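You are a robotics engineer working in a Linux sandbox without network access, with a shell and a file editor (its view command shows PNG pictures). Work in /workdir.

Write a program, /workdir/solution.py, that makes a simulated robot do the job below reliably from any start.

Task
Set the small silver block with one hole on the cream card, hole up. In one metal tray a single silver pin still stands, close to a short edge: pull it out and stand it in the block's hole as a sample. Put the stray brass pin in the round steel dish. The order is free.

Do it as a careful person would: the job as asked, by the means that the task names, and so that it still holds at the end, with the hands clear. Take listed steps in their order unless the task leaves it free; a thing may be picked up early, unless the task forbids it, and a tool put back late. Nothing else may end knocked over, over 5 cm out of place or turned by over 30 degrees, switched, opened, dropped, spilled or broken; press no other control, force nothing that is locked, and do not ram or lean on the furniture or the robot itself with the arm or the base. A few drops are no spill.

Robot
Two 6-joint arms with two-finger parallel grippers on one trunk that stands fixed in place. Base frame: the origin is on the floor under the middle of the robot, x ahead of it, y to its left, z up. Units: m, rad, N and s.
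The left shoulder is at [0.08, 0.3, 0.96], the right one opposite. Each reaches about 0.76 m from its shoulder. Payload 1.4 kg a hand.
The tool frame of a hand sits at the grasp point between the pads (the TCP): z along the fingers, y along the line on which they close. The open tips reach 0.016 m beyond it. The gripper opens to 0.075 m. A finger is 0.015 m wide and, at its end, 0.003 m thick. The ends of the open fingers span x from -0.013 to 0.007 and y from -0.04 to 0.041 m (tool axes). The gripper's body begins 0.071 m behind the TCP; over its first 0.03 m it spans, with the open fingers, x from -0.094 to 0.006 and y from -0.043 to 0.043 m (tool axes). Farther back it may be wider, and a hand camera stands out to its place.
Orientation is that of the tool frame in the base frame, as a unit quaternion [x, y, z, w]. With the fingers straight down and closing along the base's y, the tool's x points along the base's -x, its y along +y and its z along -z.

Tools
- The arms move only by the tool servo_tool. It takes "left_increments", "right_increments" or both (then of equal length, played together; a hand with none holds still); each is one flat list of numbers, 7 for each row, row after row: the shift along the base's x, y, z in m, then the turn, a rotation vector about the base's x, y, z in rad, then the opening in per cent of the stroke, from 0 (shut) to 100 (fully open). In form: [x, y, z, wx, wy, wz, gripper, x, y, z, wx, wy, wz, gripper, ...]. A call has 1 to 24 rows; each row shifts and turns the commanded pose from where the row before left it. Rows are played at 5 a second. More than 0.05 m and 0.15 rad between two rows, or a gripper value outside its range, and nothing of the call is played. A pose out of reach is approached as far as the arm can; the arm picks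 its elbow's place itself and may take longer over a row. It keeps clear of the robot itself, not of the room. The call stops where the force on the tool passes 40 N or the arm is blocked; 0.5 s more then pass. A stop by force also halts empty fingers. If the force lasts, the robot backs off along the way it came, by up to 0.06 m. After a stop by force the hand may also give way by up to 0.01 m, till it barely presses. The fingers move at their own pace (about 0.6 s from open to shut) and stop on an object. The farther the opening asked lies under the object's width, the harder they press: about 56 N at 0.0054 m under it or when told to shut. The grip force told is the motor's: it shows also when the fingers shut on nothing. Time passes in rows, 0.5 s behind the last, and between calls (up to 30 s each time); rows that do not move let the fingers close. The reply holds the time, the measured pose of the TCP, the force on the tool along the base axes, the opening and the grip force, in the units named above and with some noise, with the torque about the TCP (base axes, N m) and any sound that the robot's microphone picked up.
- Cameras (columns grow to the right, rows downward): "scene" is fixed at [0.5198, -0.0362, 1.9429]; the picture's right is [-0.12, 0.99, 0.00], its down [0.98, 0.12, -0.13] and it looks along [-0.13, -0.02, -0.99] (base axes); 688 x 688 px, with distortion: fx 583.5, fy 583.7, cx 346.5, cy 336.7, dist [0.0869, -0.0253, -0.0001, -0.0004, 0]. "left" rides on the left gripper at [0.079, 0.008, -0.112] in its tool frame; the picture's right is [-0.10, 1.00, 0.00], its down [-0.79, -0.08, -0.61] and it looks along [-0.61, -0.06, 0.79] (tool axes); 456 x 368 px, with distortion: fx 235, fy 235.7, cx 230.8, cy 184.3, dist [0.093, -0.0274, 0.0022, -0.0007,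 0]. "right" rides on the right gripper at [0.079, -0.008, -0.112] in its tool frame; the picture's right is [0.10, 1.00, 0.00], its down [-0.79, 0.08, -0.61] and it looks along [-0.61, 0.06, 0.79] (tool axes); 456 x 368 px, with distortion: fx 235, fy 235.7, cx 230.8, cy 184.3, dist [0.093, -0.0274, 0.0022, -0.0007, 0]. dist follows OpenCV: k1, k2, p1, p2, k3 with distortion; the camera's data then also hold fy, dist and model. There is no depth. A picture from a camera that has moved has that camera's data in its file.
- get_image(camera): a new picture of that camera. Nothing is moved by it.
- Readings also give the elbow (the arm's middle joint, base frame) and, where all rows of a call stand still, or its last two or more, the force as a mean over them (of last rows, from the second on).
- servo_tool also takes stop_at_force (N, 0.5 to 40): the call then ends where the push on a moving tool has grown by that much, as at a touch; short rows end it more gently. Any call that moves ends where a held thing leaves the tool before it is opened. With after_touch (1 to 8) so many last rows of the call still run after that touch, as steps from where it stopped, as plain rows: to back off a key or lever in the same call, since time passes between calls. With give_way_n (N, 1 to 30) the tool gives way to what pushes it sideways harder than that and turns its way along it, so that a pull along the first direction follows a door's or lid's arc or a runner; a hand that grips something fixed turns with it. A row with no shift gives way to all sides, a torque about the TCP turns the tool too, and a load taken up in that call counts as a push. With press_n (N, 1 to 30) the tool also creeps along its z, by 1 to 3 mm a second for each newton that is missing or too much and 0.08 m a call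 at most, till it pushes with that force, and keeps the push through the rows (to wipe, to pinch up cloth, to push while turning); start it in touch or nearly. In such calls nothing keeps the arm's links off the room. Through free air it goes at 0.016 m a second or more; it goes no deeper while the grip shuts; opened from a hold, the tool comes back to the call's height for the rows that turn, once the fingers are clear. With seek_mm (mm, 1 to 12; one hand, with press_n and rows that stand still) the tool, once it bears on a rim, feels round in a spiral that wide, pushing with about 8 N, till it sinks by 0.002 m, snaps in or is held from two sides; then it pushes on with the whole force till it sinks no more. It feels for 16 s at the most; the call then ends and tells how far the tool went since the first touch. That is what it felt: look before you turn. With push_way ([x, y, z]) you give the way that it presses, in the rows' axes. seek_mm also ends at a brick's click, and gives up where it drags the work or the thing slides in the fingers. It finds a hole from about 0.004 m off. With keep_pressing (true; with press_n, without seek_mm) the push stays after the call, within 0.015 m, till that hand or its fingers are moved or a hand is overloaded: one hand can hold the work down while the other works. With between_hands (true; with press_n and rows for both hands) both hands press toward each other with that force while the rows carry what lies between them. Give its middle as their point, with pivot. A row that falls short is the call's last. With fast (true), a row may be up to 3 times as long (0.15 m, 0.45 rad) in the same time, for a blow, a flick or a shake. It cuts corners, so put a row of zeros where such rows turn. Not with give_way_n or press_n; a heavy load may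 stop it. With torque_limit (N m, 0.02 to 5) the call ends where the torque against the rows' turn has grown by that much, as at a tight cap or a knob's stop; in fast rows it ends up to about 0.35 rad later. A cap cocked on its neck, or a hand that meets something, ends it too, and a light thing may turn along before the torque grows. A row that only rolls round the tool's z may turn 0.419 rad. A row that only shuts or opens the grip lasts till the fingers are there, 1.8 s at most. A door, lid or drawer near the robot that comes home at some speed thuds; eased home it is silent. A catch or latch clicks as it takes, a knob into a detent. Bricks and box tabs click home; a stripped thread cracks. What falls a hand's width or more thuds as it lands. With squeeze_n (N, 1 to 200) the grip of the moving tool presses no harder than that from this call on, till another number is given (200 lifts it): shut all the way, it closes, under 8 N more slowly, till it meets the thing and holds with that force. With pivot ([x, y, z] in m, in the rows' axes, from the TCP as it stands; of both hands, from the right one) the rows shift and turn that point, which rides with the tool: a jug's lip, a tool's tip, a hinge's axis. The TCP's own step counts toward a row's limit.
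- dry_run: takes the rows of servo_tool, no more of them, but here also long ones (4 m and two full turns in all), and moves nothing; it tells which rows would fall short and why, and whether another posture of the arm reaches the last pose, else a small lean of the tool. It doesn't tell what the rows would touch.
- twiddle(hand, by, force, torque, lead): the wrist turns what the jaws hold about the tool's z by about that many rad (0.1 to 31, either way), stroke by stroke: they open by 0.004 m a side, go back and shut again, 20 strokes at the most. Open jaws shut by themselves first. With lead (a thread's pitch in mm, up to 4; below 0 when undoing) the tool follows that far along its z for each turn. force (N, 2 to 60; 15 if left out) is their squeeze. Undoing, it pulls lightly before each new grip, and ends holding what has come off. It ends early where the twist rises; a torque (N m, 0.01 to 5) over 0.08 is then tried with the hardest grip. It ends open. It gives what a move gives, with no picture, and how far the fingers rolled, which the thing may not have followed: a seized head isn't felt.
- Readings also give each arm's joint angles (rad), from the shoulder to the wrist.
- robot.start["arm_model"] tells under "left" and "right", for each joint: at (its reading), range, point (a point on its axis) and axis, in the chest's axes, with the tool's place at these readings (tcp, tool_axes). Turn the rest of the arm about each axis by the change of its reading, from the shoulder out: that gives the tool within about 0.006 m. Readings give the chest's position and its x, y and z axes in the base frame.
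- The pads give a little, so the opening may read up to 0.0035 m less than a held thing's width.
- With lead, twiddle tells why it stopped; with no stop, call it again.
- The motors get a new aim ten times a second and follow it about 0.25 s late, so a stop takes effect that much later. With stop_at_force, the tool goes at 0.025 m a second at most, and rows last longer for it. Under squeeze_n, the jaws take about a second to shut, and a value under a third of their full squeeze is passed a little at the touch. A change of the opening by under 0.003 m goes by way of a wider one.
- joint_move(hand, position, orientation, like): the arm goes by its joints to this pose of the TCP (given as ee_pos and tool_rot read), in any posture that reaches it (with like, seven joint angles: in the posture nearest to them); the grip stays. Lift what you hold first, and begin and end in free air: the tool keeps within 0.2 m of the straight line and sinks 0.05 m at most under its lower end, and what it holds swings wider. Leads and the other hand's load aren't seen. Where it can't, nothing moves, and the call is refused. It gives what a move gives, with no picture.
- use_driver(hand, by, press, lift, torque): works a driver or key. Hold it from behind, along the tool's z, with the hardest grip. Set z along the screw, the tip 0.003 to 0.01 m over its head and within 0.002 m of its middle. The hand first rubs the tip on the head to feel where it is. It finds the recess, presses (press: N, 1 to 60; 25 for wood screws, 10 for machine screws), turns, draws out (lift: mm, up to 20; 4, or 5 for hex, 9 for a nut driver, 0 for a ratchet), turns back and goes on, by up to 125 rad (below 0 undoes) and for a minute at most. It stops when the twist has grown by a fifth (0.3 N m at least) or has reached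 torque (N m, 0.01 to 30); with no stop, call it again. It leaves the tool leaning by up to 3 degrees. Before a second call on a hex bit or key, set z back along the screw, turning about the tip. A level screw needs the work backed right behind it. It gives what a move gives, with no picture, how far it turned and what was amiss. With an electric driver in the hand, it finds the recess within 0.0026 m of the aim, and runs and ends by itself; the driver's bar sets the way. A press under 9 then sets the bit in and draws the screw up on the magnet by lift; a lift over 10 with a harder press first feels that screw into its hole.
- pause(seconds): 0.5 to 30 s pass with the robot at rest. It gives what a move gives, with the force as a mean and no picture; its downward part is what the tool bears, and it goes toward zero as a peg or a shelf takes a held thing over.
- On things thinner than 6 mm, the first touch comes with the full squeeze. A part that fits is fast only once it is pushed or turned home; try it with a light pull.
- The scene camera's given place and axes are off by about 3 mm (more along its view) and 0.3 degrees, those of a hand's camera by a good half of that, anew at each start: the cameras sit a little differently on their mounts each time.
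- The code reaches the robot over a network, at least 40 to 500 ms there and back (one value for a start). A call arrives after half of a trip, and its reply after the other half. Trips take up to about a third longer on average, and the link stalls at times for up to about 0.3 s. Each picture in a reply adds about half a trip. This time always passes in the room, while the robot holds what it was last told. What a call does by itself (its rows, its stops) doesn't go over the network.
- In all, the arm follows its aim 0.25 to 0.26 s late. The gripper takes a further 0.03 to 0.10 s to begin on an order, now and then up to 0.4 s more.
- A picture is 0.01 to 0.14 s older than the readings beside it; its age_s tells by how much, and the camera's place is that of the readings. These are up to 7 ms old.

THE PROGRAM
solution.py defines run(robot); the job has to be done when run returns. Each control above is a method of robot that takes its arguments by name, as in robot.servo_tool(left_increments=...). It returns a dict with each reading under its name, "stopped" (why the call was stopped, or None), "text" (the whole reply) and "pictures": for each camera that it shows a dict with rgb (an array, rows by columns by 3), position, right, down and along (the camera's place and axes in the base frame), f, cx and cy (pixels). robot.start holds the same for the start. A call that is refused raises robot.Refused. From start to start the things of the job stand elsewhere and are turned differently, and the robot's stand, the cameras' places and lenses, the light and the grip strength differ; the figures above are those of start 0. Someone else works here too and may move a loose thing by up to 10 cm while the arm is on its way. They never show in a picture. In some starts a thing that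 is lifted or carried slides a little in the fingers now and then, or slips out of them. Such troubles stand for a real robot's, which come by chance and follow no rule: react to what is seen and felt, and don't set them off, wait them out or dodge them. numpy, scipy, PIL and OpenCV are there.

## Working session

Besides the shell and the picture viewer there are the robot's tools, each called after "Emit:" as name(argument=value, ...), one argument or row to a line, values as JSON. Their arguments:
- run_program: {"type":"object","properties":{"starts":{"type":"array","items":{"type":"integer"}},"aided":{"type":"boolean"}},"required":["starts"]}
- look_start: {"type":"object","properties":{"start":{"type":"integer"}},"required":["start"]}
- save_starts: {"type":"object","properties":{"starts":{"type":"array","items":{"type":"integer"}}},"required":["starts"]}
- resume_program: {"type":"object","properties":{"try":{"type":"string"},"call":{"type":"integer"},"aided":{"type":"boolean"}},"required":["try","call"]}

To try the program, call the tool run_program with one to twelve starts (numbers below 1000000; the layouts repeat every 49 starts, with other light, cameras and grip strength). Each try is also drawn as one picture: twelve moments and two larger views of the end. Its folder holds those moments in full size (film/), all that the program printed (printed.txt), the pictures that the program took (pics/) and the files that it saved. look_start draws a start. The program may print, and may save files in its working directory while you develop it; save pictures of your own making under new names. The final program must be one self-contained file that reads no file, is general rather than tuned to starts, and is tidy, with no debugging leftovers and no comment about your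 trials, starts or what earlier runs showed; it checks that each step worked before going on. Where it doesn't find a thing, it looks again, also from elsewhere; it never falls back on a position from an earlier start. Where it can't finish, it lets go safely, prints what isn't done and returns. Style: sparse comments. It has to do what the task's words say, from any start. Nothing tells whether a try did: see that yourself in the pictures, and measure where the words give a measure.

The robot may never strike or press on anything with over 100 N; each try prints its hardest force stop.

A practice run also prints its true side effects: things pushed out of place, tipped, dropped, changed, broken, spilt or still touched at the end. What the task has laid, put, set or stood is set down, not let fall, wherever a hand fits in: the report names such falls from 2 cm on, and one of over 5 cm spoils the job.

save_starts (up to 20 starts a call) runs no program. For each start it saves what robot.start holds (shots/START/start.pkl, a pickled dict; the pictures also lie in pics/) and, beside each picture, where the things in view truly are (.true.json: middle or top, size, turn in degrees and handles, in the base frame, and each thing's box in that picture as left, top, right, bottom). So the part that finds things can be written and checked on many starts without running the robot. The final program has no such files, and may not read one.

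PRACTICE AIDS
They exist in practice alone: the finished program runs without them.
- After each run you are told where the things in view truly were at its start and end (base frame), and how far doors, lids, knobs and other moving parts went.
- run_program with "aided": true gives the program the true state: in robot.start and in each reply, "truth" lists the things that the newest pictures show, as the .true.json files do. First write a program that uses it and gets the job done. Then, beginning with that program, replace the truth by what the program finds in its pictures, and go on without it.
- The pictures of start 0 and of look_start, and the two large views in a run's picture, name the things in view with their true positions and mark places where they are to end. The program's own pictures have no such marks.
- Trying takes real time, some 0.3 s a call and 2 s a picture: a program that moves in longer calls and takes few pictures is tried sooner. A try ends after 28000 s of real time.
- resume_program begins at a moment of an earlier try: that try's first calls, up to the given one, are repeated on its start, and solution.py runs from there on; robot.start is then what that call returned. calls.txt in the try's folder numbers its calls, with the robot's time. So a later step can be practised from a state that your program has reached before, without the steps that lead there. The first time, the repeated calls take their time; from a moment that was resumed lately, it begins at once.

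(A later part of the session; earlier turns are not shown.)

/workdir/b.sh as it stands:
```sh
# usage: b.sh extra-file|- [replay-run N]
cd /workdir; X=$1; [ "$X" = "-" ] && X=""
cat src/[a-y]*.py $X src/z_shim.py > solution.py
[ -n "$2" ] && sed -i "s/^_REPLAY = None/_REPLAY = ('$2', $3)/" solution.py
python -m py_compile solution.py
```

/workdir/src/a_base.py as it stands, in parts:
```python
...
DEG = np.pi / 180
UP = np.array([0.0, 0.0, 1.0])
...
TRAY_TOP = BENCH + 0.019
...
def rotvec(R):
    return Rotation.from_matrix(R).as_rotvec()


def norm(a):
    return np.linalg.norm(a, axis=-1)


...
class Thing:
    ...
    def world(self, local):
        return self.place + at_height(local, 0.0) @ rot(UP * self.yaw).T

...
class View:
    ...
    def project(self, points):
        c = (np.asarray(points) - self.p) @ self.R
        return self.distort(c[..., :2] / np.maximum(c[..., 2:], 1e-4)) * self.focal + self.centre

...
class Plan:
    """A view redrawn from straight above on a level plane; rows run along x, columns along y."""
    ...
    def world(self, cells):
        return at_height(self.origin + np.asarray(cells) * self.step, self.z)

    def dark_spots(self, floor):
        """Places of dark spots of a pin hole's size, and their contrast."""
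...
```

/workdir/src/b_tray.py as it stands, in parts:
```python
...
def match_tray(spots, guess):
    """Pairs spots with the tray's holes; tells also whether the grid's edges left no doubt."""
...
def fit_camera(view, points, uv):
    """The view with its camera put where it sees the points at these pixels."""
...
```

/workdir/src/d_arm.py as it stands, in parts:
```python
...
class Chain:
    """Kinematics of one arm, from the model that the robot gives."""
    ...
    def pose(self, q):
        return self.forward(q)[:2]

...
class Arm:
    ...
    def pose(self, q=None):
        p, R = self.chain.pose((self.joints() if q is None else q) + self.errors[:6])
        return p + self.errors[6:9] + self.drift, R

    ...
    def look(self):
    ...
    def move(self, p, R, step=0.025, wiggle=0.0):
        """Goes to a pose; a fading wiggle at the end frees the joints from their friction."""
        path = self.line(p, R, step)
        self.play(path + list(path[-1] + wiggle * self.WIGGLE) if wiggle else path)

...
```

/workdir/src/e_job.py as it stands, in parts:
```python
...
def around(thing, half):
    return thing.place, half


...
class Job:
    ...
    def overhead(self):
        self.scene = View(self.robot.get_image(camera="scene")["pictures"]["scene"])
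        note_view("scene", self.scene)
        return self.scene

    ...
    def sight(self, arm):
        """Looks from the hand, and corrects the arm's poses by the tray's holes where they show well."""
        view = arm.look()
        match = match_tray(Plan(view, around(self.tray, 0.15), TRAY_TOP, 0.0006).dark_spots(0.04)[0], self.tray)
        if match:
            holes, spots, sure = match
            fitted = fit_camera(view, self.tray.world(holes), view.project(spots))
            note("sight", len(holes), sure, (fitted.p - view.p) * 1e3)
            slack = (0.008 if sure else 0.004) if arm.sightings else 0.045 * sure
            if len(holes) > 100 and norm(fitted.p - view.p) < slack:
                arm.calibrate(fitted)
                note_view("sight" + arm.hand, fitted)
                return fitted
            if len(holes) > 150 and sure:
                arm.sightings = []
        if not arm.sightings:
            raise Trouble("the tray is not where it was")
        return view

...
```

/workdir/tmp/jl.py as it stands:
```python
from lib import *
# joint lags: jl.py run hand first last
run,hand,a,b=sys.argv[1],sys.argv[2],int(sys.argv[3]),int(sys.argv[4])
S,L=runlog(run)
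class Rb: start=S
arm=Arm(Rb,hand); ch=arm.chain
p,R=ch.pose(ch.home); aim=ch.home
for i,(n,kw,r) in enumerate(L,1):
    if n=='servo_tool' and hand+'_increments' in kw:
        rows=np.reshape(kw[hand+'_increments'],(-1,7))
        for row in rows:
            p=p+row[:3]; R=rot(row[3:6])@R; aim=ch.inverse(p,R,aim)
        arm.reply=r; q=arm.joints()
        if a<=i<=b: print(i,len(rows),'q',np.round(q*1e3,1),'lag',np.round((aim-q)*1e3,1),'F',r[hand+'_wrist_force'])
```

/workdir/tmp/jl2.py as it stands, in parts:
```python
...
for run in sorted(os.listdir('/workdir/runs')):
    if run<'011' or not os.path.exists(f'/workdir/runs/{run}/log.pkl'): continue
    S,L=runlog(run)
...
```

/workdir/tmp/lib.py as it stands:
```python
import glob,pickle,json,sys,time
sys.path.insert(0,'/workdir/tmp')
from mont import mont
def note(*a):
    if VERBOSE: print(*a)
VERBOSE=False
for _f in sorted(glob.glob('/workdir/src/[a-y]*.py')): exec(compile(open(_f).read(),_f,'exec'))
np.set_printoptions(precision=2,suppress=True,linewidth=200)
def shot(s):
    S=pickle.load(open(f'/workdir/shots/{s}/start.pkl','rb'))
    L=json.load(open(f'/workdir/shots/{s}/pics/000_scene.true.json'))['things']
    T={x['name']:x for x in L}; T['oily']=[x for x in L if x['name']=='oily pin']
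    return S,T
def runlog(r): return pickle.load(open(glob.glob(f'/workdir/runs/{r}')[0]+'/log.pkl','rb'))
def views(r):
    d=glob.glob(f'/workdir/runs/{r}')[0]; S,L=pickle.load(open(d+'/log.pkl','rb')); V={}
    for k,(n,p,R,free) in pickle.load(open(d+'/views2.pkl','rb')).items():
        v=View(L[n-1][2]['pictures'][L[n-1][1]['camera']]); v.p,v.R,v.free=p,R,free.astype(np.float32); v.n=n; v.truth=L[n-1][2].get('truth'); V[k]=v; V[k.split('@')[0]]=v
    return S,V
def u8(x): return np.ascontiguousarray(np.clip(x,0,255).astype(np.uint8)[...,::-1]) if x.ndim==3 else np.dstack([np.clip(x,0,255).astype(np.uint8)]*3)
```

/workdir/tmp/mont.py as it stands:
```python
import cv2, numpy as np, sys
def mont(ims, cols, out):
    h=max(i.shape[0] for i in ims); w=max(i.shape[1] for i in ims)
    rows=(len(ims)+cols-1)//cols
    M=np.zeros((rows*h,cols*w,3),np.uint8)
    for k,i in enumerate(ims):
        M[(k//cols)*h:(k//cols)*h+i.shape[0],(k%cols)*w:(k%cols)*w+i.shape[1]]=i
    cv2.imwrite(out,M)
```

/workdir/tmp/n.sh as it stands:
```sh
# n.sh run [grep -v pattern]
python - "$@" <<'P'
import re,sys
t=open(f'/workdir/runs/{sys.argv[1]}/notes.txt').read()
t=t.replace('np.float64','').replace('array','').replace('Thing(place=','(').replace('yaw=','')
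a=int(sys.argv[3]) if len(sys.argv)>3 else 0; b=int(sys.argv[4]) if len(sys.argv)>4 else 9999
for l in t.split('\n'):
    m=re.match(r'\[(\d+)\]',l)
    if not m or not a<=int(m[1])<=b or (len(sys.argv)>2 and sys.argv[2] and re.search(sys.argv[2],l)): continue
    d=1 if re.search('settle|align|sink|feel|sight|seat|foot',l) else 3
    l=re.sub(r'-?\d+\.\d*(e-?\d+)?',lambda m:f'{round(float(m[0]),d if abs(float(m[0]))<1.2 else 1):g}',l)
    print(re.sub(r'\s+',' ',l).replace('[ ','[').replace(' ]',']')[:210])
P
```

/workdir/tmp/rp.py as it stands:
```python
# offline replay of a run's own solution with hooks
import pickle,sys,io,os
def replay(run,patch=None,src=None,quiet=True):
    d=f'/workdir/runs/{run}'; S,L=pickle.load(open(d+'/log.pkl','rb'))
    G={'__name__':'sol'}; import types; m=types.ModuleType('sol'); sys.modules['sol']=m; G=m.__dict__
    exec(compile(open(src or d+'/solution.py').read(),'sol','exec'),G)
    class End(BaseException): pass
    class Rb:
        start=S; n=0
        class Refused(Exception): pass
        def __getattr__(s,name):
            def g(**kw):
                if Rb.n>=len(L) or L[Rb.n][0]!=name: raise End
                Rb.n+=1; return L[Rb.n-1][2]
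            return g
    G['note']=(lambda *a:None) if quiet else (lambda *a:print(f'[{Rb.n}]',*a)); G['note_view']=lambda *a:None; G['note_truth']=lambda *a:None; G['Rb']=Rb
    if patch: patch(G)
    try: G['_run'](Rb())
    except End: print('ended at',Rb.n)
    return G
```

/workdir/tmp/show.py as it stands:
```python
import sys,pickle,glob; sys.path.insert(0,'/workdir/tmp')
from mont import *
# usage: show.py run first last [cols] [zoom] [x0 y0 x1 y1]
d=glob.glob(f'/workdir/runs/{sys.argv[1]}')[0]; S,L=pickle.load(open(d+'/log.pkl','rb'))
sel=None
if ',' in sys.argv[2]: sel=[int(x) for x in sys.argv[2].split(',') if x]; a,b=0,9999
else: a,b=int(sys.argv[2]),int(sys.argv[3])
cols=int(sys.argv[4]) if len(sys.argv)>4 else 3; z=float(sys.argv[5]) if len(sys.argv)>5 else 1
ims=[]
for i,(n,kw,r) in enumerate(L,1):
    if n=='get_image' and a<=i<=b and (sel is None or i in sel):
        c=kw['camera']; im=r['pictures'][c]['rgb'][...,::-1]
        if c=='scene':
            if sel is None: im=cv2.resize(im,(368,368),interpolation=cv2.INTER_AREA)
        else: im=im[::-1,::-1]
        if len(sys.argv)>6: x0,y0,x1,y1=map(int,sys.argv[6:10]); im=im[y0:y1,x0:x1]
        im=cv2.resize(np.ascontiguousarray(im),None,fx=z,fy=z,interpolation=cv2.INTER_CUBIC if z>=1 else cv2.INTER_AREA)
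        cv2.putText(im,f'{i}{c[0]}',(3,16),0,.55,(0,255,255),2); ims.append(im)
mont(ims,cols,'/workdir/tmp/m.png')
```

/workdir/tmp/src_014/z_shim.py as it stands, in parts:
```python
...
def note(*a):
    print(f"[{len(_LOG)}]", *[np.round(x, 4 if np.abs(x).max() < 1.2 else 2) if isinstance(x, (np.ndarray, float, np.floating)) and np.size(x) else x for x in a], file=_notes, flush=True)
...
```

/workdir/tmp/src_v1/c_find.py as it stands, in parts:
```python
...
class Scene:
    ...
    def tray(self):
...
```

Emit:
run_program(
  starts=[106,107,108,109,110,111,112,113,114,115,116,117],
)

```text
start 106: the program ran to its end; ended at 246 s after 122 calls; force stops 0; side effects: none; picture: runs/017_start106/film.png
truly, at the start (base frame, m): sample stand middle [0.523, -0.423, 0.912], turned 20.0 degrees; route card middle [0.671, -0.229, 0.9], turned 125.0 degrees; sample stand hole top [0.523, -0.423, 0.904], turned 20.0 degrees; brass pin middle [0.58, 0.023, 0.922], turned 0.0 degrees; steel dish middle [0.665, 0.271, 0.918], turned -79.0 degrees; oily pin middle [0.65, 0.268, 0.907], turned 8.0 degrees; oily pin middle [0.679, 0.274, 0.907], turned 14.0 degrees; outfeed pin tray middle [0.6, -0.007, 0.909], turned -90.0 degrees; vee block middle [0.74, 0.523, 0.914], turned -90.0 degrees
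truly, at the end (base frame, m): sample stand middle [0.671, -0.231, 0.912], turned 7.0 degrees; route card middle [0.671, -0.229, 0.9], turned 125.0 degrees; sample stand hole top [0.671, -0.231, 0.904], turned 7.0 degrees; brass pin middle [0.665, 0.271, 0.907], turned 12.0 degrees; steel dish middle [0.664, 0.271, 0.918], turned -79.0 degrees
truly, parts that move: start button slides from 0 (shut) to 4 (open) mm: -0 at the start, -0 to -0 on the way, -0 at the end; focus button slides from 0 (shut) to 4 (open) mm: -0 at the start, -0 to -0 on the way, -0 at the end; laser switch turns from 0 (shut) to 90 (open) degrees: 90 at the start, 90 to 90 on the way, 90 at the end; park button slides from 0 (shut) to 4 (open) mm: -0 at the start, -0 to -0 on the way, -0 at the end; lamp switch turns from 0 (shut) to 90 (open) degrees: 90 at the start, 90 to 90 on the way, 90 at the end

start 107: the program ran to its end; ended at 321 s after 153 calls; force stops 0; side effects: none; picture: runs/017_start107/film.png
truly, at the start (base frame, m): sample stand middle [0.608, -0.38, 0.912], turned -47.0 degrees; route card middle [0.611, -0.227, 0.9], turned -158.0 degrees; marked pin middle [0.515, -0.105, 0.923], turned -131.0 degrees; sample stand hole top [0.608, -0.38, 0.904], turned -47.0 degrees; brass pin middle [0.53, -0.001, 0.922], turned 0.0 degrees; steel dish middle [0.561, 0.153, 0.918], turned 69.0 degrees; oily pin middle [0.548, 0.158, 0.907], turned 161.0 degrees; oily pin middle [0.575, 0.147, 0.907], turned 156.0 degrees; outfeed pin tray middle [0.55, -0.031, 0.909], turned -90.0 degrees; vee block middle [0.69, 0.499, 0.914], turned -90.0 degrees
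truly, at the end (base frame, m): sample stand middle [0.604, -0.203, 0.912], turned 14.0 degrees; route card middle [0.601, -0.202, 0.9], turned -165.0 degrees; marked pin middle [0.59, -0.207, 0.927], turned -55.0 degrees; sample stand hole top [0.604, -0.203, 0.904], turned 14.0 degrees; brass pin middle [0.564, 0.152, 0.907], turned 156.0 degrees; steel dish middle [0.561, 0.153, 0.918], turned 69.0 degrees
Trouble: the tray is not where it was.
Trouble: the tray is not where it was.
Trouble: the tray is not where it was.
Trouble: the tray is not where it was.
Trouble: the block is not where it was.
Trouble: the block is not where it was.
Not done: the silver pin does not stand in the block.

start 108: the program ran to its end; ended at 217 s after 123 calls; force stops 0; side effects: none; picture: runs/017_start108/film.png
truly, at the start (base frame, m): sample stand middle [0.456, -0.219, 0.912], turned -151.0 degrees; route card middle [0.653, -0.226, 0.9], turned 37.0 degrees; marked pin middle [0.545, -0.104, 0.923], turned -131.0 degrees; sample stand hole top [0.456, -0.219, 0.904], turned -151.0 degrees; brass pin middle [0.56, 0.0, 0.922], turned 0.0 degrees; steel dish middle [0.459, 0.218, 0.918], turned 89.0 degrees; oily pin middle [0.445, 0.218, 0.907], turned -178.0 degrees; oily pin middle [0.474, 0.218, 0.907], turned 176.0 degrees; outfeed pin tray middle [0.58, -0.03, 0.909], turned -90.0 degrees
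truly, at the end (base frame, m): sample stand middle [0.653, -0.224, 0.912], turned -172.0 degrees; route card middle [0.653, -0.226, 0.9], turned 37.0 degrees; marked pin middle [0.652, -0.223, 0.924], turned -162.0 degrees; sample stand hole top [0.653, -0.224, 0.904], turned -172.0 degrees; brass pin middle [0.46, 0.218, 0.907], turned 176.0 degrees; steel dish middle [0.459, 0.218, 0.918], turned 90.0 degrees; oily pin middle [0.445, 0.219, 0.907], turned -177.0 degrees; oily pin middle [0.474, 0.218, 0.907], turned 177.0 degrees

start 109: the program ran to its end; ended at 209 s after 127 calls; force stops 0; side effects: none; picture: runs/017_start109/film.png
truly, at the start (base frame, m): sample stand middle [0.527, -0.307, 0.912], turned 113.0 degrees; route card middle [0.651, -0.266, 0.9], turned -138.0 degrees; marked pin middle [0.565, -0.094, 0.923], turned -131.0 degrees; sample stand hole top [0.527, -0.307, 0.904], turned 113.0 degrees; brass pin middle [0.58, 0.01, 0.922], turned 0.0 degrees; steel dish middle [0.678, 0.191, 0.918], turned -43.0 degrees; oily pin middle [0.668, 0.18, 0.907], turned 44.0 degrees; oily pin middle [0.688, 0.201, 0.907], turned 50.0 degrees; outfeed pin tray middle [0.6, -0.02, 0.909], turned -90.0 degrees; vee block middle [0.74, 0.51, 0.914], turned -90.0 degrees
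truly, at the end (base frame, m): sample stand middle [0.647, -0.266, 0.912], turned -176.0 degrees; route card middle [0.651, -0.266, 0.9], turned -138.0 degrees; sample stand hole top [0.647, -0.266, 0.904], turned -176.0 degrees; brass pin middle [0.679, 0.191, 0.907], turned 56.0 degrees; steel dish middle [0.678, 0.191, 0.918], turned -43.0 degrees
truly, parts that move: start button slides from 0 (shut) to 4 (open) mm: -0 at the start, -0 to -0 on the way, -0 at the end; laser switch turns from 0 (shut) to 90 (open) degrees: 90 at the start, 90 to 90 on the way, 90 at the end

start 110: the program ran to its end; ended at 268 s after 127 calls; force stops 0; side effects: none; picture: runs/017_start110/film.png
truly, at the start (base frame, m): sample stand middle [0.493, -0.249, 0.912], turned 180.0 degrees; route card middle [0.655, -0.163, 0.9], turned 104.0 degrees; marked pin middle [0.515, 0.022, 0.923], turned -131.0 degrees; sample stand hole top [0.493, -0.249, 0.904], turned 180.0 degrees; brass pin middle [0.53, 0.126, 0.922], turned 0.0 degrees; steel dish middle [0.591, 0.291, 0.918], turned -60.0 degrees; oily pin middle [0.578, 0.284, 0.907], turned 27.0 degrees; oily pin middle [0.603, 0.298, 0.907], turned 33.0 degrees; outfeed pin tray middle [0.55, 0.096, 0.909], turned -90.0 degrees
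truly, at the end (base frame, m): sample stand middle [0.656, -0.164, 0.912], turned -167.0 degrees; route card middle [0.655, -0.163, 0.9], turned 103.0 degrees; marked pin middle [0.656, -0.164, 0.924], turned -146.0 degrees; sample stand hole top [0.656, -0.164, 0.904], turned -167.0 degrees; brass pin middle [0.592, 0.293, 0.907], turned -149.0 degrees; steel dish middle [0.591, 0.291, 0.918], turned -60.0 degrees

start 111: the program ran to its end; ended at 289 s after 143 calls; force stops 0; side effects: none; picture: runs/017_start111/film.png
truly, at the start (base frame, m): sample stand middle [0.53, -0.149, 0.912], turned 30.0 degrees; route card middle [0.436, -0.159, 0.9], turned 2.0 degrees; marked pin middle [0.515, -0.065, 0.923], turned -131.0 degrees; sample stand hole top [0.53, -0.149, 0.904], turned 30.0 degrees; brass pin middle [0.53, 0.039, 0.922], turned 0.0 degrees; steel dish middle [0.659, 0.254, 0.918], turned -163.0 degrees; oily pin middle [0.655, 0.268, 0.907], turned -76.0 degrees; oily pin middle [0.663, 0.241, 0.907], turned -70.0 degrees; outfeed pin tray middle [0.55, 0.009, 0.909], turned -90.0 degrees
truly, at the end (base frame, m): sample stand middle [0.435, -0.161, 0.912], turned 2.0 degrees; route card middle [0.436, -0.159, 0.9], turned 2.0 degrees; marked pin middle [0.435, -0.161, 0.924], turned -168.0 degrees; sample stand hole top [0.435, -0.161, 0.904], turned 2.0 degrees; brass pin middle [0.663, 0.258, 0.907], turned -71.0 degrees; steel dish middle [0.659, 0.254, 0.918], turned -163.0 degrees
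Trouble: a place is out of reach.
Trouble: a place is out of reach.
Trouble: the pin is not where it was.

start 112: the program ran to its end; ended at 272 s after 147 calls; force stops 0; side effects: none; picture: runs/017_start112/film.png
truly, at the start (base frame, m): sample stand middle [0.417, -0.235, 0.912], turned -42.0 degrees; route card middle [0.683, -0.21, 0.9], turned 59.0 degrees; marked pin middle [0.515, -0.061, 0.923], turned -131.0 degrees; sample stand hole top [0.417, -0.235, 0.904], turned -42.0 degrees; brass pin middle [0.53, 0.043, 0.922], turned 0.0 degrees; steel dish middle [0.614, 0.266, 0.918], turned -175.0 degrees; oily pin middle [0.613, 0.281, 0.907], turned -88.0 degrees; oily pin middle [0.615, 0.252, 0.907], turned -82.0 degrees; outfeed pin tray middle [0.55, 0.013, 0.909], turned -90.0 degrees
truly, at the end (base frame, m): sample stand middle [0.684, -0.202, 0.912], turned 9.0 degrees; route card middle [0.683, -0.21, 0.9], turned 59.0 degrees; marked pin middle [0.683, -0.203, 0.924], turned -97.0 degrees; sample stand hole top [0.684, -0.202, 0.904], turned 9.0 degrees; brass pin middle [0.611, 0.265, 0.907], turned 94.0 degrees; steel dish middle [0.614, 0.266, 0.918], turned -175.0 degrees
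Trouble: a place is out of reach.
Trouble: a place is out of reach.
Trouble: a place is out of reach.

start 113: the program ran to its end; ended at 182 s after 98 calls; force stops 0; side effects: none; picture: runs/017_start113/film.png
truly, at the start (base frame, m): sample stand middle [0.368, -0.099, 0.912], turned 46.0 degrees; route card middle [0.627, -0.058, 0.9], turned -55.0 degrees; marked pin middle [0.494, 0.046, 0.923], turned -131.0 degrees; sample stand hole top [0.368, -0.099, 0.904], turned 46.0 degrees; brass pin middle [0.509, 0.15, 0.922], turned 0.0 degrees; steel dish middle [0.547, 0.319, 0.918], turned 153.0 degrees; oily pin middle [0.541, 0.306, 0.907], turned -114.0 degrees; oily pin middle [0.554, 0.332, 0.907], turned -120.0 degrees; outfeed pin tray middle [0.529, 0.12, 0.909], turned -90.0 degrees
truly, at the end (base frame, m): sample stand middle [0.368, -0.099, 0.912], turned 46.0 degrees; route card middle [0.627, -0.058, 0.9], turned -55.0 degrees; marked pin middle [0.367, -0.099, 0.924], turned -136.0 degrees; sample stand hole top [0.368, -0.099, 0.904], turned 46.0 degrees; brass pin middle [0.546, 0.319, 0.907], turned -123.0 degrees; steel dish middle [0.547, 0.319, 0.918], turned 153.0 degrees; oily pin middle [0.554, 0.332, 0.907], turned -120.0 degrees; oily pin middle [0.541, 0.306, 0.907], turned -114.0 degrees
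Trouble: the block or the card is out of reach.
Trouble: the block or the card is out of reach.
Trouble: the block or the card is out of reach.
Trouble: the block or the card is out of reach.
Trouble: the block or the card is out of reach.
Not done: the block is not on the card.

start 114: the program ran to its end; ended at 337 s after 193 calls; force stops 0; side effects: none; picture: runs/017_start114/film.png
truly, at the start (base frame, m): sample stand middle [0.6, -0.364, 0.912], turned -106.0 degrees; route card middle [0.573, -0.133, 0.9], turned -177.0 degrees; sample stand hole top [0.6, -0.364, 0.904], turned -106.0 degrees; brass pin middle [0.634, 0.05, 0.922], turned 0.0 degrees; steel dish middle [0.613, 0.329, 0.918], turned 112.0 degrees; oily pin middle [0.6, 0.324, 0.907], turned -155.0 degrees; oily pin middle [0.627, 0.335, 0.907], turned -161.0 degrees; outfeed pin tray middle [0.654, 0.02, 0.909], turned -90.0 degrees
truly, at the end (base frame, m): sample stand middle [0.574, -0.137, 0.912], turned -73.0 degrees; route card middle [0.573, -0.133, 0.9], turned -177.0 degrees; sample stand hole top [0.574, -0.137, 0.904], turned -73.0 degrees; brass pin middle [0.616, 0.334, 0.907], turned -161.0 degrees; steel dish middle [0.612, 0.333, 0.918], turned 111.0 degrees
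Trouble: the left hand has missed its grip.
Trouble: the left hand has missed its grip.
Trouble: the left hand has missed its grip.
Trouble: the block is not where it was.

start 115: the program ran to its end; ended at 181 s after 106 calls; force stops 0; side effects: none; picture: runs/017_start115/film.png
truly, at the start (base frame, m): sample stand middle [0.418, -0.292, 0.912], turned 70.0 degrees; route card middle [0.531, -0.397, 0.9], turned 27.0 degrees; marked pin middle [0.515, -0.192, 0.923], turned -131.0 degrees; sample stand hole top [0.418, -0.292, 0.904], turned 70.0 degrees; brass pin middle [0.53, -0.088, 0.922], turned 0.0 degrees; steel dish middle [0.672, 0.119, 0.918], turned 91.0 degrees; oily pin middle [0.658, 0.119, 0.907], turned -176.0 degrees; vee block middle [0.69, 0.412, 0.914], turned -90.0 degrees; oily pin middle [0.687, 0.119, 0.907], turned 178.0 degrees; aluminium tag middle [0.675, 0.512, 0.901], turned -93.0 degrees
truly, at the end (base frame, m): sample stand middle [0.418, -0.292, 0.912], turned 69.0 degrees; route card middle [0.531, -0.397, 0.9], turned 27.0 degrees; marked pin middle [0.417, -0.292, 0.924], turned -143.0 degrees; sample stand hole top [0.418, -0.292, 0.904], turned 69.0 degrees; brass pin middle [0.673, 0.119, 0.907], turned -1.0 degrees; steel dish middle [0.672, 0.119, 0.918], turned 91.0 degrees
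Trouble: the block or the card is out of reach.
Trouble: the block or the card is out of reach.
Trouble: the block or the card is out of reach.
Trouble: the block or the card is out of reach.
Trouble: the block or the card is out of reach.
Not done: the block is not on the card.

start 116: the program ran to its end; ended at 208 s after 116 calls; force stops 0; side effects: none; picture: runs/017_start116/film.png
truly, at the start (base frame, m): sample stand middle [0.514, -0.275, 0.912], turned 75.0 degrees; route card middle [0.497, -0.1, 0.9], turned 141.0 degrees; marked pin middle [0.515, -0.004, 0.923], turned -131.0 degrees; sample stand hole top [0.514, -0.275, 0.904], turned 75.0 degrees; brass pin middle [0.53, 0.1, 0.922], turned 0.0 degrees; steel dish middle [0.539, 0.276, 0.918], turned 53.0 degrees; oily pin middle [0.528, 0.284, 0.907], turned 146.0 degrees; oily pin middle [0.551, 0.267, 0.907], turned 140.0 degrees; outfeed pin tray middle [0.55, 0.07, 0.909], turned -90.0 degrees
truly, at the end (base frame, m): sample stand middle [0.514, -0.275, 0.912], turned 75.0 degrees; route card middle [0.497, -0.1, 0.9], turned 141.0 degrees; marked pin middle [0.513, -0.275, 0.924], turned -160.0 degrees; sample stand hole top [0.514, -0.275, 0.904], turned 75.0 degrees; brass pin middle [0.541, 0.276, 0.907], turned -36.0 degrees; steel dish middle [0.539, 0.276, 0.918], turned 53.0 degrees; oily pin middle [0.528, 0.284, 0.907], turned 146.0 degrees
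Trouble: a place is out of reach.
Trouble: a place is out of reach.
Trouble: a place is out of reach.
Trouble: a place is out of reach.
Trouble: a place is out of reach.
Not done: the block is not on the card.

start 117: the program ran to its end; ended at 264 s after 151 calls; force stops 0; side effects: none; picture: runs/017_start117/film.png
truly, at the start (base frame, m): sample stand middle [0.441, -0.498, 0.912], turned -19.0 degrees; route card middle [0.644, -0.285, 0.9], turned 84.0 degrees; marked pin middle [0.515, -0.182, 0.923], turned -131.0 degrees; sample stand hole top [0.441, -0.498, 0.904], turned -19.0 degrees; brass pin middle [0.53, -0.078, 0.922], turned 0.0 degrees; steel dish middle [0.528, 0.157, 0.918], turned -80.0 degrees; oily pin middle [0.513, 0.154, 0.907], turned 7.0 degrees; oily pin middle [0.542, 0.16, 0.907], turned 13.0 degrees; vee block middle [0.69, 0.422, 0.914], turned -90.0 degrees; aluminium tag middle [0.675, 0.522, 0.901], turned -93.0 degrees
truly, at the end (base frame, m): sample stand middle [0.642, -0.287, 0.912], turned 1.0 degrees; route card middle [0.644, -0.285, 0.9], turned 85.0 degrees; marked pin middle [0.643, -0.287, 0.924], turned -141.0 degrees; sample stand hole top [0.642, -0.287, 0.904], turned 1.0 degrees; brass pin middle [0.527, 0.159, 0.907], turned -165.0 degrees; steel dish middle [0.528, 0.157, 0.918], turned -80.0 degrees
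truly, parts that move: start button slides from 0 (shut) to 4 (open) mm: -0 at the start, -0 to -0 on the way, -0 at the end; focus button slides from 0 (shut) to 4 (open) mm: -0 at the start, -0 to -0 on the way, -0 at the end
Trouble: the right hand has lost its hold.
```

```bash
cd /workdir; python tmp/sum.py 017 | sed 's/TROUBLE //g; s/the block or the card is out of reach/BCOOR/g; s/a place is out of reach/OOR/g'
```

```text
start106 pin 1,0; dish 4,2; pin 0.18/0.08; tilt 30; feel n=10 from 2.9,0.1 to -4.5,-0.3,-1.0 show 0.0 seat -1 -5 -11 -17; empty 0.0; empty 0.0; block -3,2; empty 0.0
start107 pin 1,1; dish 0,3; [43] the tray is not where it was; [49] the tray is not where it was; [55] the tray is not where it was; [61] the tray is not where it was; pin 0.11/0.07; tilt 40; [99] the block is not where it was; empty 4.8; block 9,-4; block NONE; [126] the block is not where it was; block NONE
start108 pin 0,1; dish 1,0; pin 0.17/0.07; tilt 28; feel n=12 from 9.8,-0.3 to -2.3,0.2,-1.0 show 0.0 seat -3 -8 -14 -20; block -2,2; empty 0.6
start109 pin -0,1; dish 1,-5; pin 0.13/0.06; tilt 34; feel n=12 from 8.9,0.7 to -0.6,-0.2,-2.2 show 0.0 seat -2 -2 -7 -11 -14 -16 -20; empty 0.0; block -7,2; empty 0.0
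start110 pin 0,0; dish 2,5; pin 0.14/0.05; tilt 34; feel n=11 from 4.5,-0.6 to -2.8,-0.1,-0.3 show 0.0 seat -3 -10 -15 -20; block -3,-3; empty 0.0
start111 [9] OOR; [15] OOR; pin 0,9; [24] the pin is not where it was; pin 0,13; dish -2,5; pin 0.21/0.09; tilt 34; feel n=11 from 6.9,-0.5 to -1.0,-0.7,-0.5 show 0.0 seat -3 -11 -16 -20; block 1,1
start112 [9] OOR; [15] OOR; [21] OOR; pin 0,0; dish 3,1; pin 0.21/0.07; tilt 28; feel n=13 from 8.3,-0.4 to -2.0,-0.6,-0.7 show 0.0 seat -4 -13 -20; block -3,-1; empty 0.0
start113 pin 1,1; dish 0,3; pin 0.12/0.06; tilt 34; feel n=10 from 5.0,-0.6 to -2.8,-0.0,-0.8 show 0.0 seat -2 -4 -10 -15 -19; [93] BCOOR; [94] BCOOR; [95] BCOOR; [96] BCOOR; [97] BCOOR
start114 pin 0,1; [19] the left hand has missed its grip; pin -0,0; [44] the left hand has missed its grip; pin 0,0; [64] the left hand has missed its grip; pin -0,0; dish -2,2; pin 0.11/0.07; tilt 48; feel n=10 from 3.5,0.1 to -3.9,0.1,-1.7 show 0.0 seat -1 -2 -8 -10 -12 -13 -15 -16; empty 0.0; empty 0.0; block -23,7; [170] the block is not where it was; block NONE
start115 pin 2,-0; dish 2,2; pin 0.18/0.08; tilt 28; feel n=14 from 9.9,0.8 to -2.5,0.3,-0.9 show 0.0 seat -5 -12 -18; [101] BCOOR; [102] BCOOR; [103] BCOOR; [104] BCOOR; [105] BCOOR
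start116 pin 0,-0; dish 3,3; pin 0.21/0.08; tilt 30; feel n=10 from 6.8,-0.3 to -1.9,-0.1,-1.0 show 0.0 seat -1 -4 -11 -16 -18; block -1,1; [98] OOR; block -1,1; [102] OOR; block -1,1; [106] OOR; block -1,1; [110] OOR; block -1,1; [114] OOR
start117 pin 1,0; dish 1,3; pin 0.17/0.09; tilt 28; feel n=14 from 7.9,-0.3 to -3.0,-0.2,-1.4 show 0.0 seat -6 -16 -20; block -2,1; [123] STOPPED time: 211.3; [123] the right hand has lost its hold; block -2,0; empty 0.0
```

```bash
cd /workdir && sh tmp/n.sh 017_start107 'settle|sink|survey' 36 130; grep -A22 STOPPED runs/017_start117/notes.txt | grep -i -E "stop|sound|opening|right_ee"; python tmp/show.py 017_start107 39,41,43,81,82,83,84,85,86,87,88,89,90,91,92,93,94,95,96,97,98,99,100,101,102,103,104,105,106 0 4 1
```

```text
[41] sight 255 True [-11 17 6.5]
[43] sight 236 True [-6.8 -1.7 -12]
[43] TROUBLE the tray is not where it was
[47] sight 290 True [0 0.1 -1]
[49] sight 226 True [-6.9 -1.9 -10.8]
[49] TROUBLE the tray is not where it was
[53] sight 290 True [0.3 -0.2 0.8]
[55] sight 228 True [-6.8 -1.4 -11.4]
[55] TROUBLE the tray is not where it was
[59] sight 288 True [-0.5 -0.2 -1.4]
[61] sight 234 True [-6.6 -1.4 -10.2]
[61] TROUBLE the tray is not where it was
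[65] sight 288 True [1.5 0.6 8.1]
[67] seat [-2.1 0.8 1.6]
[67] pin? (np.int64(3), np.int64(1)) [0.035 0.036 0.07 0.109] [0.215 0.201 0.168 -0.061]
[67] tilt 40
[83] width 5
[84] foot [43.2 1.7 41.3]
[99] TROUBLE the block is not where it was
[101] block grip 0.04 0.062 40
[103] empty 4.8
[103] confirm block [9.4 -3.8 0]
[111] width 40
[113] lifted [13.7 -2.4 22.4]
[114] carried [15.7 -29 23.6]
[122] empty None
[124] block grip 0.04 0.052 36
[126] empty None
[126] confirm block None
[126] TROUBLE the block is not where it was
[128] block grip 0.04 0.052 36
[130] empty None
[130] confirm block None
[123] STOPPED time: 211.3
left_opening: 0.0428
right_ee_pos: [0.4562, -0.4883, 0.9525]
right_opening: 0.0
stopped in row 3 (right hand): the held thing left the tool; the commanded pose is now the measured one
```

View /workdir/tmp/m.png

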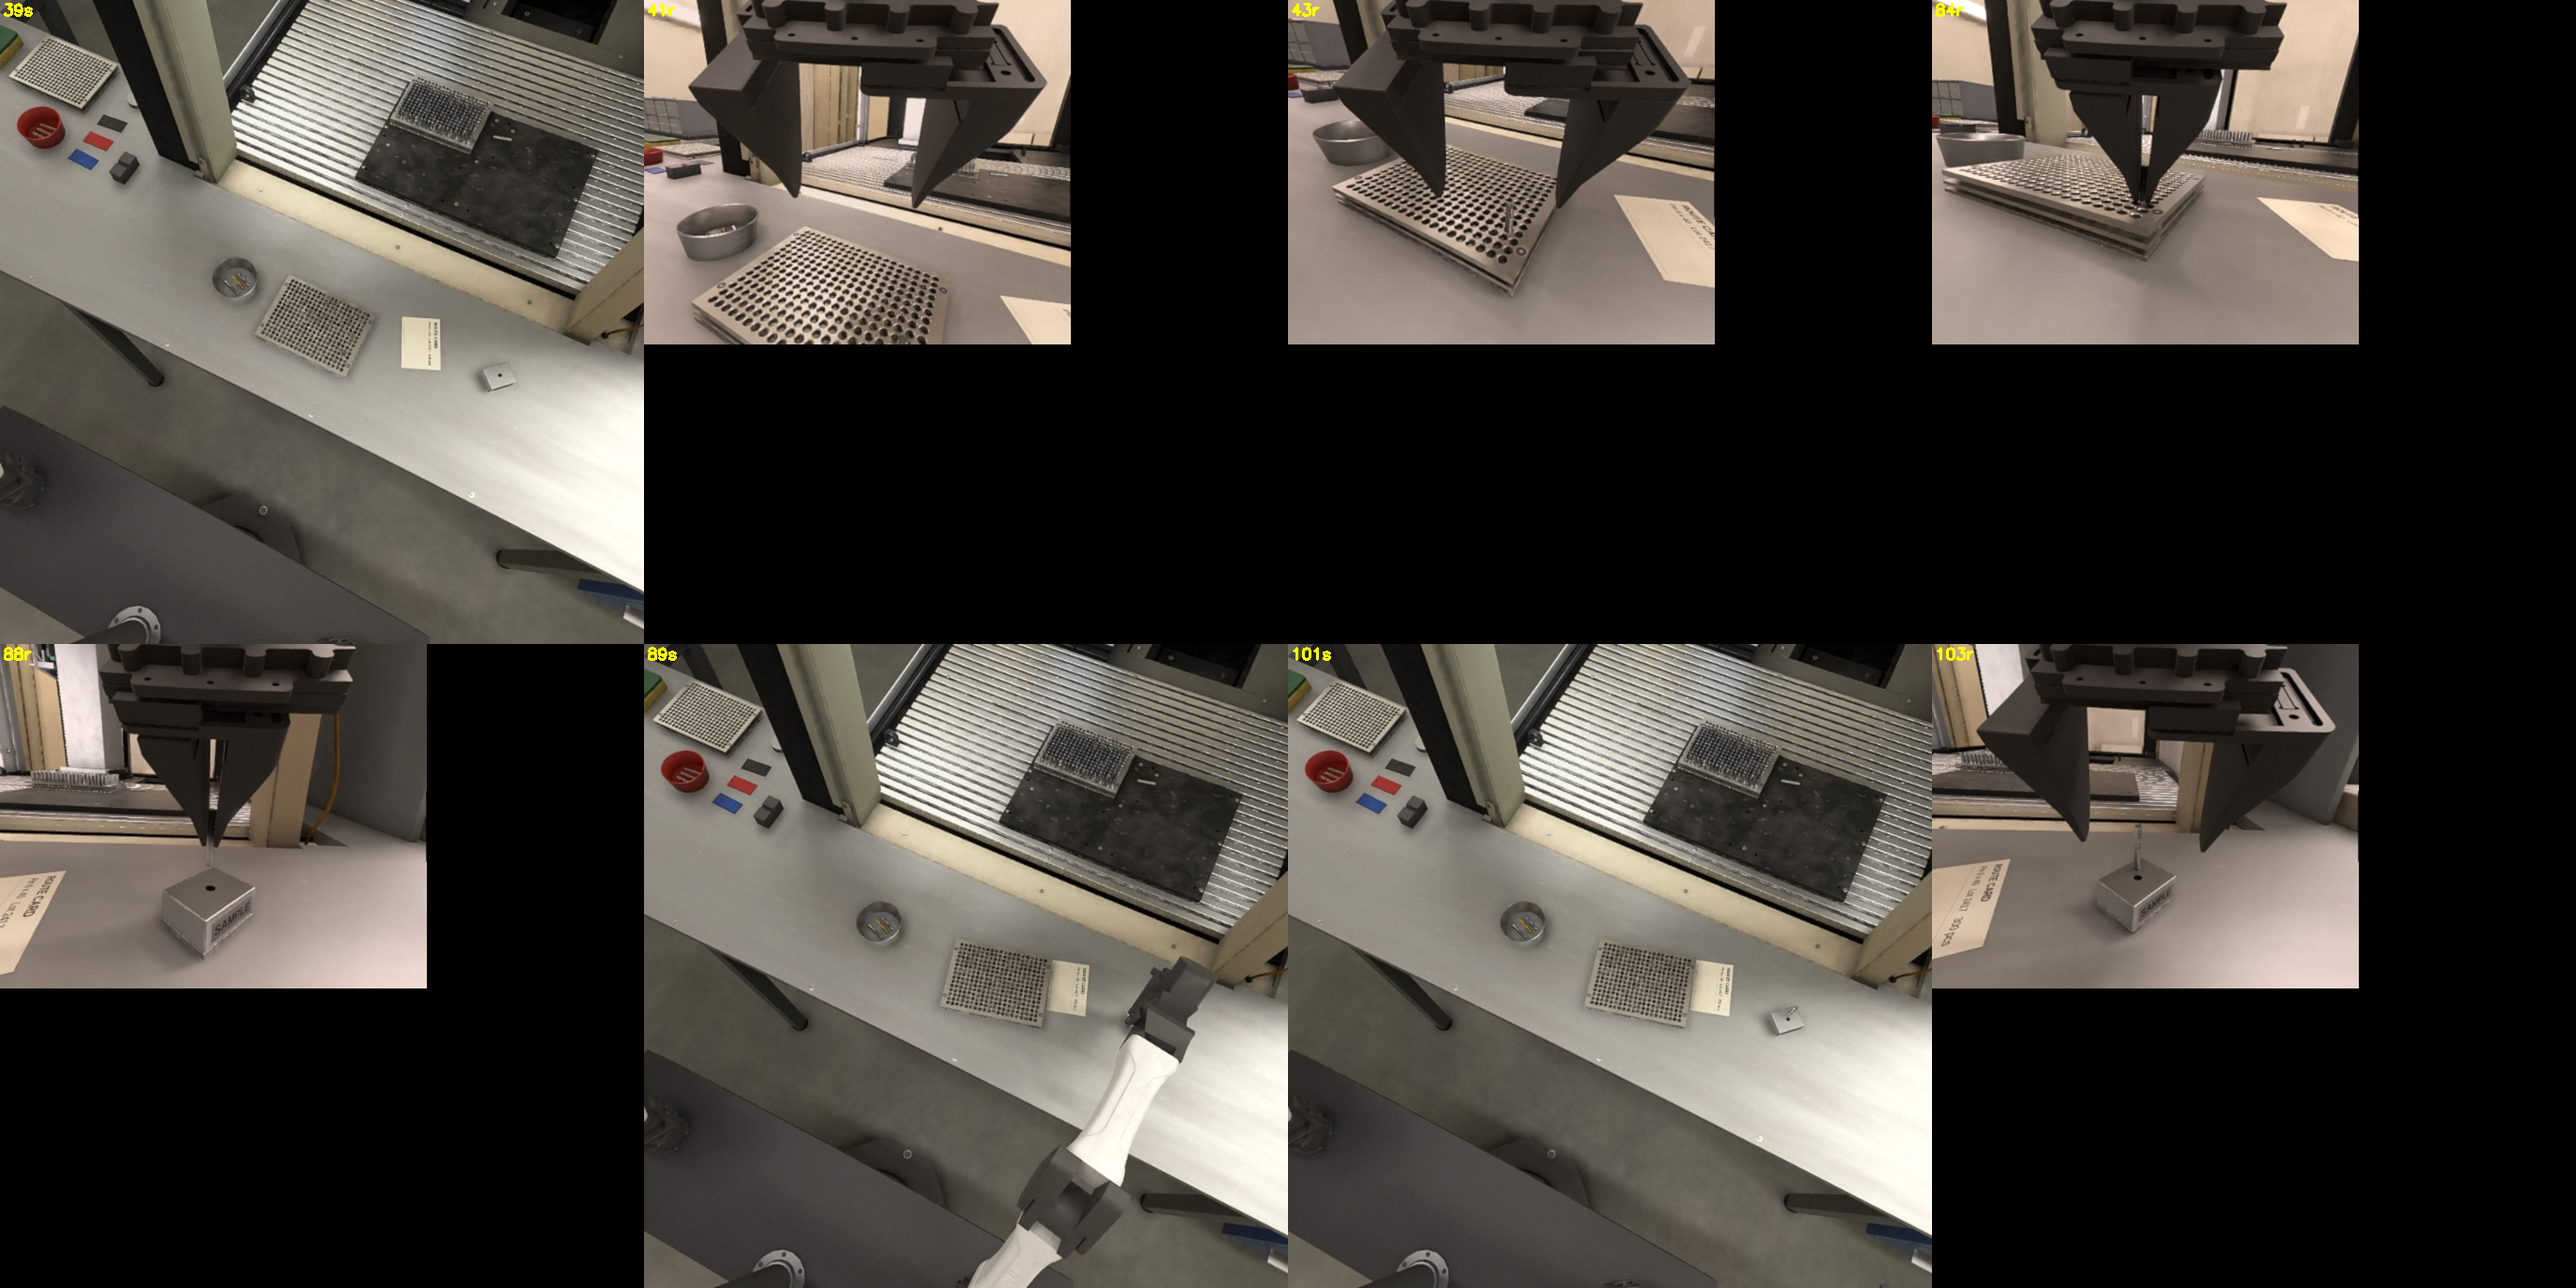

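```bash
cd /workdir/tmp && cat > g1.py <<'E'
from rp import *
import numpy as np,sys
np.set_printoptions(precision=1,suppress=True,linewidth=200)
def patch(G):
    old=G['fit_camera']; DEG=G['DEG']
    def fc(view,points,uv):
        f=old(view,points,uv)
        if lo<=G['Rb'].n<=hi:
            pic=L[G['Rb'].n-1][2]['pictures']; pic=list(pic.values())[0]; raw=G['View'](pic)
            print(G['Rb'].n,len(points),'rms %.2f'%np.sqrt(np.mean((f.project(points)-uv)**2)),'vs model',(f.p-view.p)*1e3,G['rotvec'](f.R@view.R.T)/DEG,'vs raw',(f.p-raw.p)*1e3,G['rotvec'](f.R@raw.R.T)/DEG,'q',view.joints/DEG,'age',pic.get('age_s'))
        return f
    G['fit_camera']=fc; G['print']=lambda *a:None
run,lo,hi=sys.argv[1],int(sys.argv[2]),int(sys.argv[3])
S,L=pickle.load(open(f'/workdir/runs/{run}/log.pkl','rb'))
replay(run,patch)
E
python g1.py 017_start107 0 70; python jl.py 017_start107 right 38 50
```

```text
8 280 rms 0.24 vs model [-2.3  7.1 -2. ] [3.2 0.8 0.6] vs raw [-2.3  7.1 -2. ] [3.2 0.8 0.6] q [31.2 44.7 37.9 64.9 90.5  0.3] age 0.038
10 259 rms 0.22 vs model [-0.9 -1.9  0. ] [-0.  -0.1 -0.3] vs raw [-3.2  5.1 -1.6] [3.2 0.7 0.1] q [30.4 46.2 38.1 67.3 88.2  0.5] age 0.029
16 253 rms 0.38 vs model [ 1.8  1.6 -0.1] [-0.1  0.2  0. ] vs raw [-2.3  7.  -4.8] [3.2 0.8 0.3] q [ 36.4  47.   46.3  56.  107.2  32.6] age 0.042
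41 255 rms 0.33 vs model [-11.   17.    6.5] [ 5.2 -7.8 -2. ] vs raw [-11.   17.    6.5] [ 5.2 -7.8 -2. ] q [26.3 43.9 37.8 71.  90.8  0.4] age 0.038
43 236 rms 0.25 vs model [ -6.8  -1.7 -12. ] [-1.   2.8  0.2] vs raw [-17.8  13.9  -9.8] [ 3.3 -5.5 -2. ] q [23.  47.5 39.9 75.7 89.5 -3.6] age 0.05
47 290 rms 0.28 vs model [ 0.   0.1 -1. ] [ 0.1  0.1 -0. ] vs raw [-10.8  16.4   3.5] [ 4.9 -7.9 -2.1] q [24.5 46.1 38.9 72.5 89.7 -3.3] age 0.056
49 226 rms 0.25 vs model [ -6.9  -1.9 -10.8] [-1.1  2.8  0.3] vs raw [-18.   13.9 -10. ] [ 3.3 -5.4 -2. ] q [23.2 47.6 40.7 75.7 89.5 -3.6] age 0.047
53 290 rms 0.30 vs model [ 0.3 -0.2  0.8] [ 0.1 -0.2 -0. ] vs raw [-10.5  16.1   4.4] [ 5.  -8.1 -2.1] q [24.4 46.3 38.4 72.7 89.6 -3.5] age 0.039
55 228 rms 0.24 vs model [ -6.8  -1.4 -11.4] [-1.2  2.9  0.4] vs raw [-17.4  14.2  -9.5] [ 3.4 -5.4 -1.9] q [23.3 46.9 42.  74.3 89.7 -3.7] age 0.031
59 288 rms 0.29 vs model [-0.5 -0.2 -1.4] [-0.1  0.3  0. ] vs raw [-11.   15.9   2.7] [ 4.8 -7.8 -2.1] q [24.3 46.8 38.1 73.  89.6 -3.5] age 0.033
61 234 rms 0.27 vs model [ -6.6  -1.4 -10.2] [-1.1  2.6  0.3] vs raw [-17.7  13.9  -9.8] [ 3.3 -5.4 -2. ] q [23.  47.7 40.  75.7 89.6 -4. ] age 0.054
65 288 rms 0.28 vs model [1.5 0.6 8.1] [ 0.7 -1.6  0. ] vs raw [-9.7 16.5 10.5] [ 5.5 -9.4 -2.1] q [24.2 48.6 35.  75.2 89.5 -3.8] age 0.027
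40 23 q [ 457.2  762.6  680.6 1232.7 1583.6    6.5] lag [ -1.7 -26.1  44.4 -41.4 -12.7  -6.5] F [-4.7, -4.3, -3.4]
42 3 q [ 401.6  827.4  697.7 1321.2 1559.9  -64.3] lag [ -3.5  -0.4  32.  -12.3  -3.7  -3. ] F [3.8, 1.6, 1.7]
44 22 q [-963.6    3.4 1650.2 1383.3 1592.4   37.6] lag [-9.6  4.5 -5.3  4.8 -5.5 -6.2] F [-1.9, 5.6, -4.8]
46 23 q [ 426.2  801.8  693.2 1264.5 1564.1  -58.2] lag [ -1.9  -9.6  12.1 -18.5 -11.1  -9. ] F [9.2, 4.6, 4.5]
48 2 q [ 406.6  831.4  702.8 1320.7 1563.3  -63.8] lag [-7.9 -3.2 20.7 -7.3 -4.6 -4.6] F [9.7, 3.7, 3.6]
50 22 q [-971.1   -2.5 1652.7 1389.2 1595.4   34.5] lag [ -1.4  10.2 -11.    1.8  -6.   -3.9] F [0.6, 0.0, 0.3]
```

```bash
cd /workdir/tmp && python - <<'E'
from lib import *
S,L=runlog('017_start107')
print(S['arm_model']['right']['range'], Chain(S,'right').straight)
for n in (40,42,46,48,64,66):
    r=L[n-1][2]; print(n,r['time'],r['right_joint angles'],r['right_ee_pos'],r['right_wrist_force'],r['right_moment'],r['right_elbow'], L[n][2]['pictures']['right']['position'])
E
cd ..; python - <<'E'
import re,glob,numpy as np
for f in sorted(glob.glob('runs/01[57]*/notes.txt')):
    o=[]
    for l in open(f):
        if '] sight' in l:
            x=np.array([float(a) for a in re.findall(r'-?\d+\.\d*(?:e-?\d+)?',l)]); o.append(f'{np.linalg.norm(x):.0f}')
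    print(f[9:17],' '.join(o))
E
```

```text
[[-2.58309, 3.01942], [-1.53589, 2.05949], [0.0, 0.0], [0.03491, 3.05433], [-1.53589, 1.53589], [0.03491, 3.10669], [-2.05949, 2.05949]] 0.24047158027662685
40 82.9 [0.457, 0.761, 0.0, 0.686, 1.229, 1.581, 0.005] [0.5152, -0.0781, 1.007] [-4.7, -4.3, -3.4] [-0.02, -0.03, -0.04] [0.2411, -0.211, 1.1509] [ 0.41 -0.14  1.08]
42 84.6 [0.401, 0.827, 0.0, 0.7, 1.319, 1.559, -0.065] [0.5062, -0.1116, 0.967] [3.8, 1.6, 1.7] [-0.05, 0.05, -0.06] [0.257, -0.216, 1.1389] [ 0.41 -0.17  1.05]
46 96.7 [0.426, 0.803, 0.0, 0.691, 1.265, 1.564, -0.058] [0.5144, -0.0953, 0.9825] [9.2, 4.6, 4.5] [-0.07, 0.07, -0.11] [0.2509, -0.213, 1.1431] [ 0.42 -0.15  1.06]
48 98.2 [0.407, 0.833, 0.0, 0.7, 1.323, 1.562, -0.065] [0.5048, -0.1102, 0.9638] [9.7, 3.7, 3.6] [-0.03, 0.11, 0.02] [0.258, -0.2149, 1.138] [ 0.41 -0.17  1.05]
64 137.4 [0.421, 0.831, 0.0, 0.625, 1.302, 1.56, -0.068] [0.5173, -0.0962, 0.9859] [1.5, 0.2, 1.5] [-0.06, 0.08, -0.07] [0.2559, -0.2121, 1.1379] [ 0.42 -0.16  1.06]
66 138.9 [0.405, 0.833, 0.0, 0.714, 1.321, 1.564, -0.068] [0.5033, -0.1117, 0.9607] [-6.1, -2.9, -1.8] [0.06, -0.04, 0.08] [0.2581, -0.215, 1.138] [ 0.41 -0.17  1.05]
start100 3 1 1 11 2 1 1 1 0 0
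start101 16 1 1 6 3 0 1 1 1
start102 0 2 1 7 2 1 2 1 1 1
start103 8 1 2 13 3 1 1 0
start104 5 2 3 11 1 1 1 0
start105 14 2 2 9 2 0 1 0
start98/ 6 2 4 4 2 1 1 1 0 1
start99/ 8 2 2 7 3 1 2 1
start106 9 1 3 4 2 1 2 0 0
start107 8 2 2 21 14 1 13 1 13 2 12 8
start108 13 2 3 6 2 1 1 1 1
start109 5 2 4 3 3 1 1 1 0
start110 7 3 2 9 3 1 1 1 1 0
start111 16 2 1 2 2 2 4 4 2 3 12 2 1 1 1 0
start112 8 2 2 2 1 1 2 2 9 8 2 1 2 0 0 0
start113 7 1 2 11 2 1 1 0
start114 5 3 3 2 2 3 1 3 3 1 2 2 4 3 2 2 1
start115 11 2 3 8 2 0 1 1
start116 3 2 3 15 2 1 1 1 1 2
start117 8 3 4 6 2 0 1 1 0 1
```

```bash
cd /workdir && cat > tmp/x.py <<'E'
_s=Job.sight
def sight(s,arm):
    if len(_LOG)<40: return _s(s,arm)
    def one(tag):
        view=arm.look()
        m=match_tray(Plan(view, around(s.tray, 0.15), TRAY_TOP, 0.0006).dark_spots(0.04)[0], s.tray)
        if not m: return note(tag,'none')
        f=fit_camera(view,s.tray.world(m[0]),view.project(m[1]))
        note(tag,len(m[0]),m[2],np.round((f.p-view.p)*1e3,1),np.round(rotvec(f.R@view.R.T)/DEG,1),np.round(view.joints/DEG,1))
    one('now'); one('again'); s.robot.pause(seconds=1); one('paused')
    p,R=arm.pose(arm.goal)
    arm.move(p,R,wiggle=1); one('wiggled')
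    for dz in (-0.01,-0.02,-0.03,-0.04,-0.03,-0.02,-0.01,0,0.01):
        arm.move(p+UP*dz,R); one(f'dz{dz}')
    raise SystemExit
Job.sight=sight
_r0=run
def run(robot):
    try: _r0(robot)
    except SystemExit: pass
E
sh b.sh tmp/x.py 017_start107 40
```

```text
(no output)
```

Emit:
resume_program(
  try="017_start107",
  call=40,
)

```text
start 107: the program ran to its end; ended at 107 s after 24 calls; force stops 0; side effects: none; picture: runs/018_start107/film.png
truly, at the start (base frame, m): sample stand middle [0.608, -0.38, 0.912], turned -47.0 degrees; route card middle [0.611, -0.227, 0.9], turned -158.0 degrees; marked pin middle [0.515, -0.105, 0.923], turned -131.0 degrees; sample stand hole top [0.608, -0.38, 0.904], turned -47.0 degrees; brass pin middle [0.53, -0.001, 0.922], turned 0.0 degrees; steel dish middle [0.561, 0.153, 0.918], turned 69.0 degrees; oily pin middle [0.548, 0.158, 0.907], turned 161.0 degrees; oily pin middle [0.575, 0.147, 0.907], turned 156.0 degrees; outfeed pin tray middle [0.55, -0.031, 0.909], turned -90.0 degrees; vee block middle [0.69, 0.499, 0.914], turned -90.0 degrees
truly, at the end (base frame, m): sample stand middle [0.608, -0.38, 0.912], turned -47.0 degrees; route card middle [0.611, -0.227, 0.9], turned -158.0 degrees; marked pin middle [0.515, -0.105, 0.923], turned -131.0 degrees; sample stand hole top [0.608, -0.38, 0.904], turned -47.0 degrees; brass pin middle [0.564, 0.152, 0.907], turned 156.0 degrees; steel dish middle [0.561, 0.153, 0.918], turned 69.0 degrees; outfeed pin tray middle [0.55, -0.031, 0.909], turned -90.0 degrees; oily pin middle [0.575, 0.147, 0.907], turned 156.0 degrees; oily pin middle [0.548, 0.158, 0.907], turned 162.0 degrees
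```

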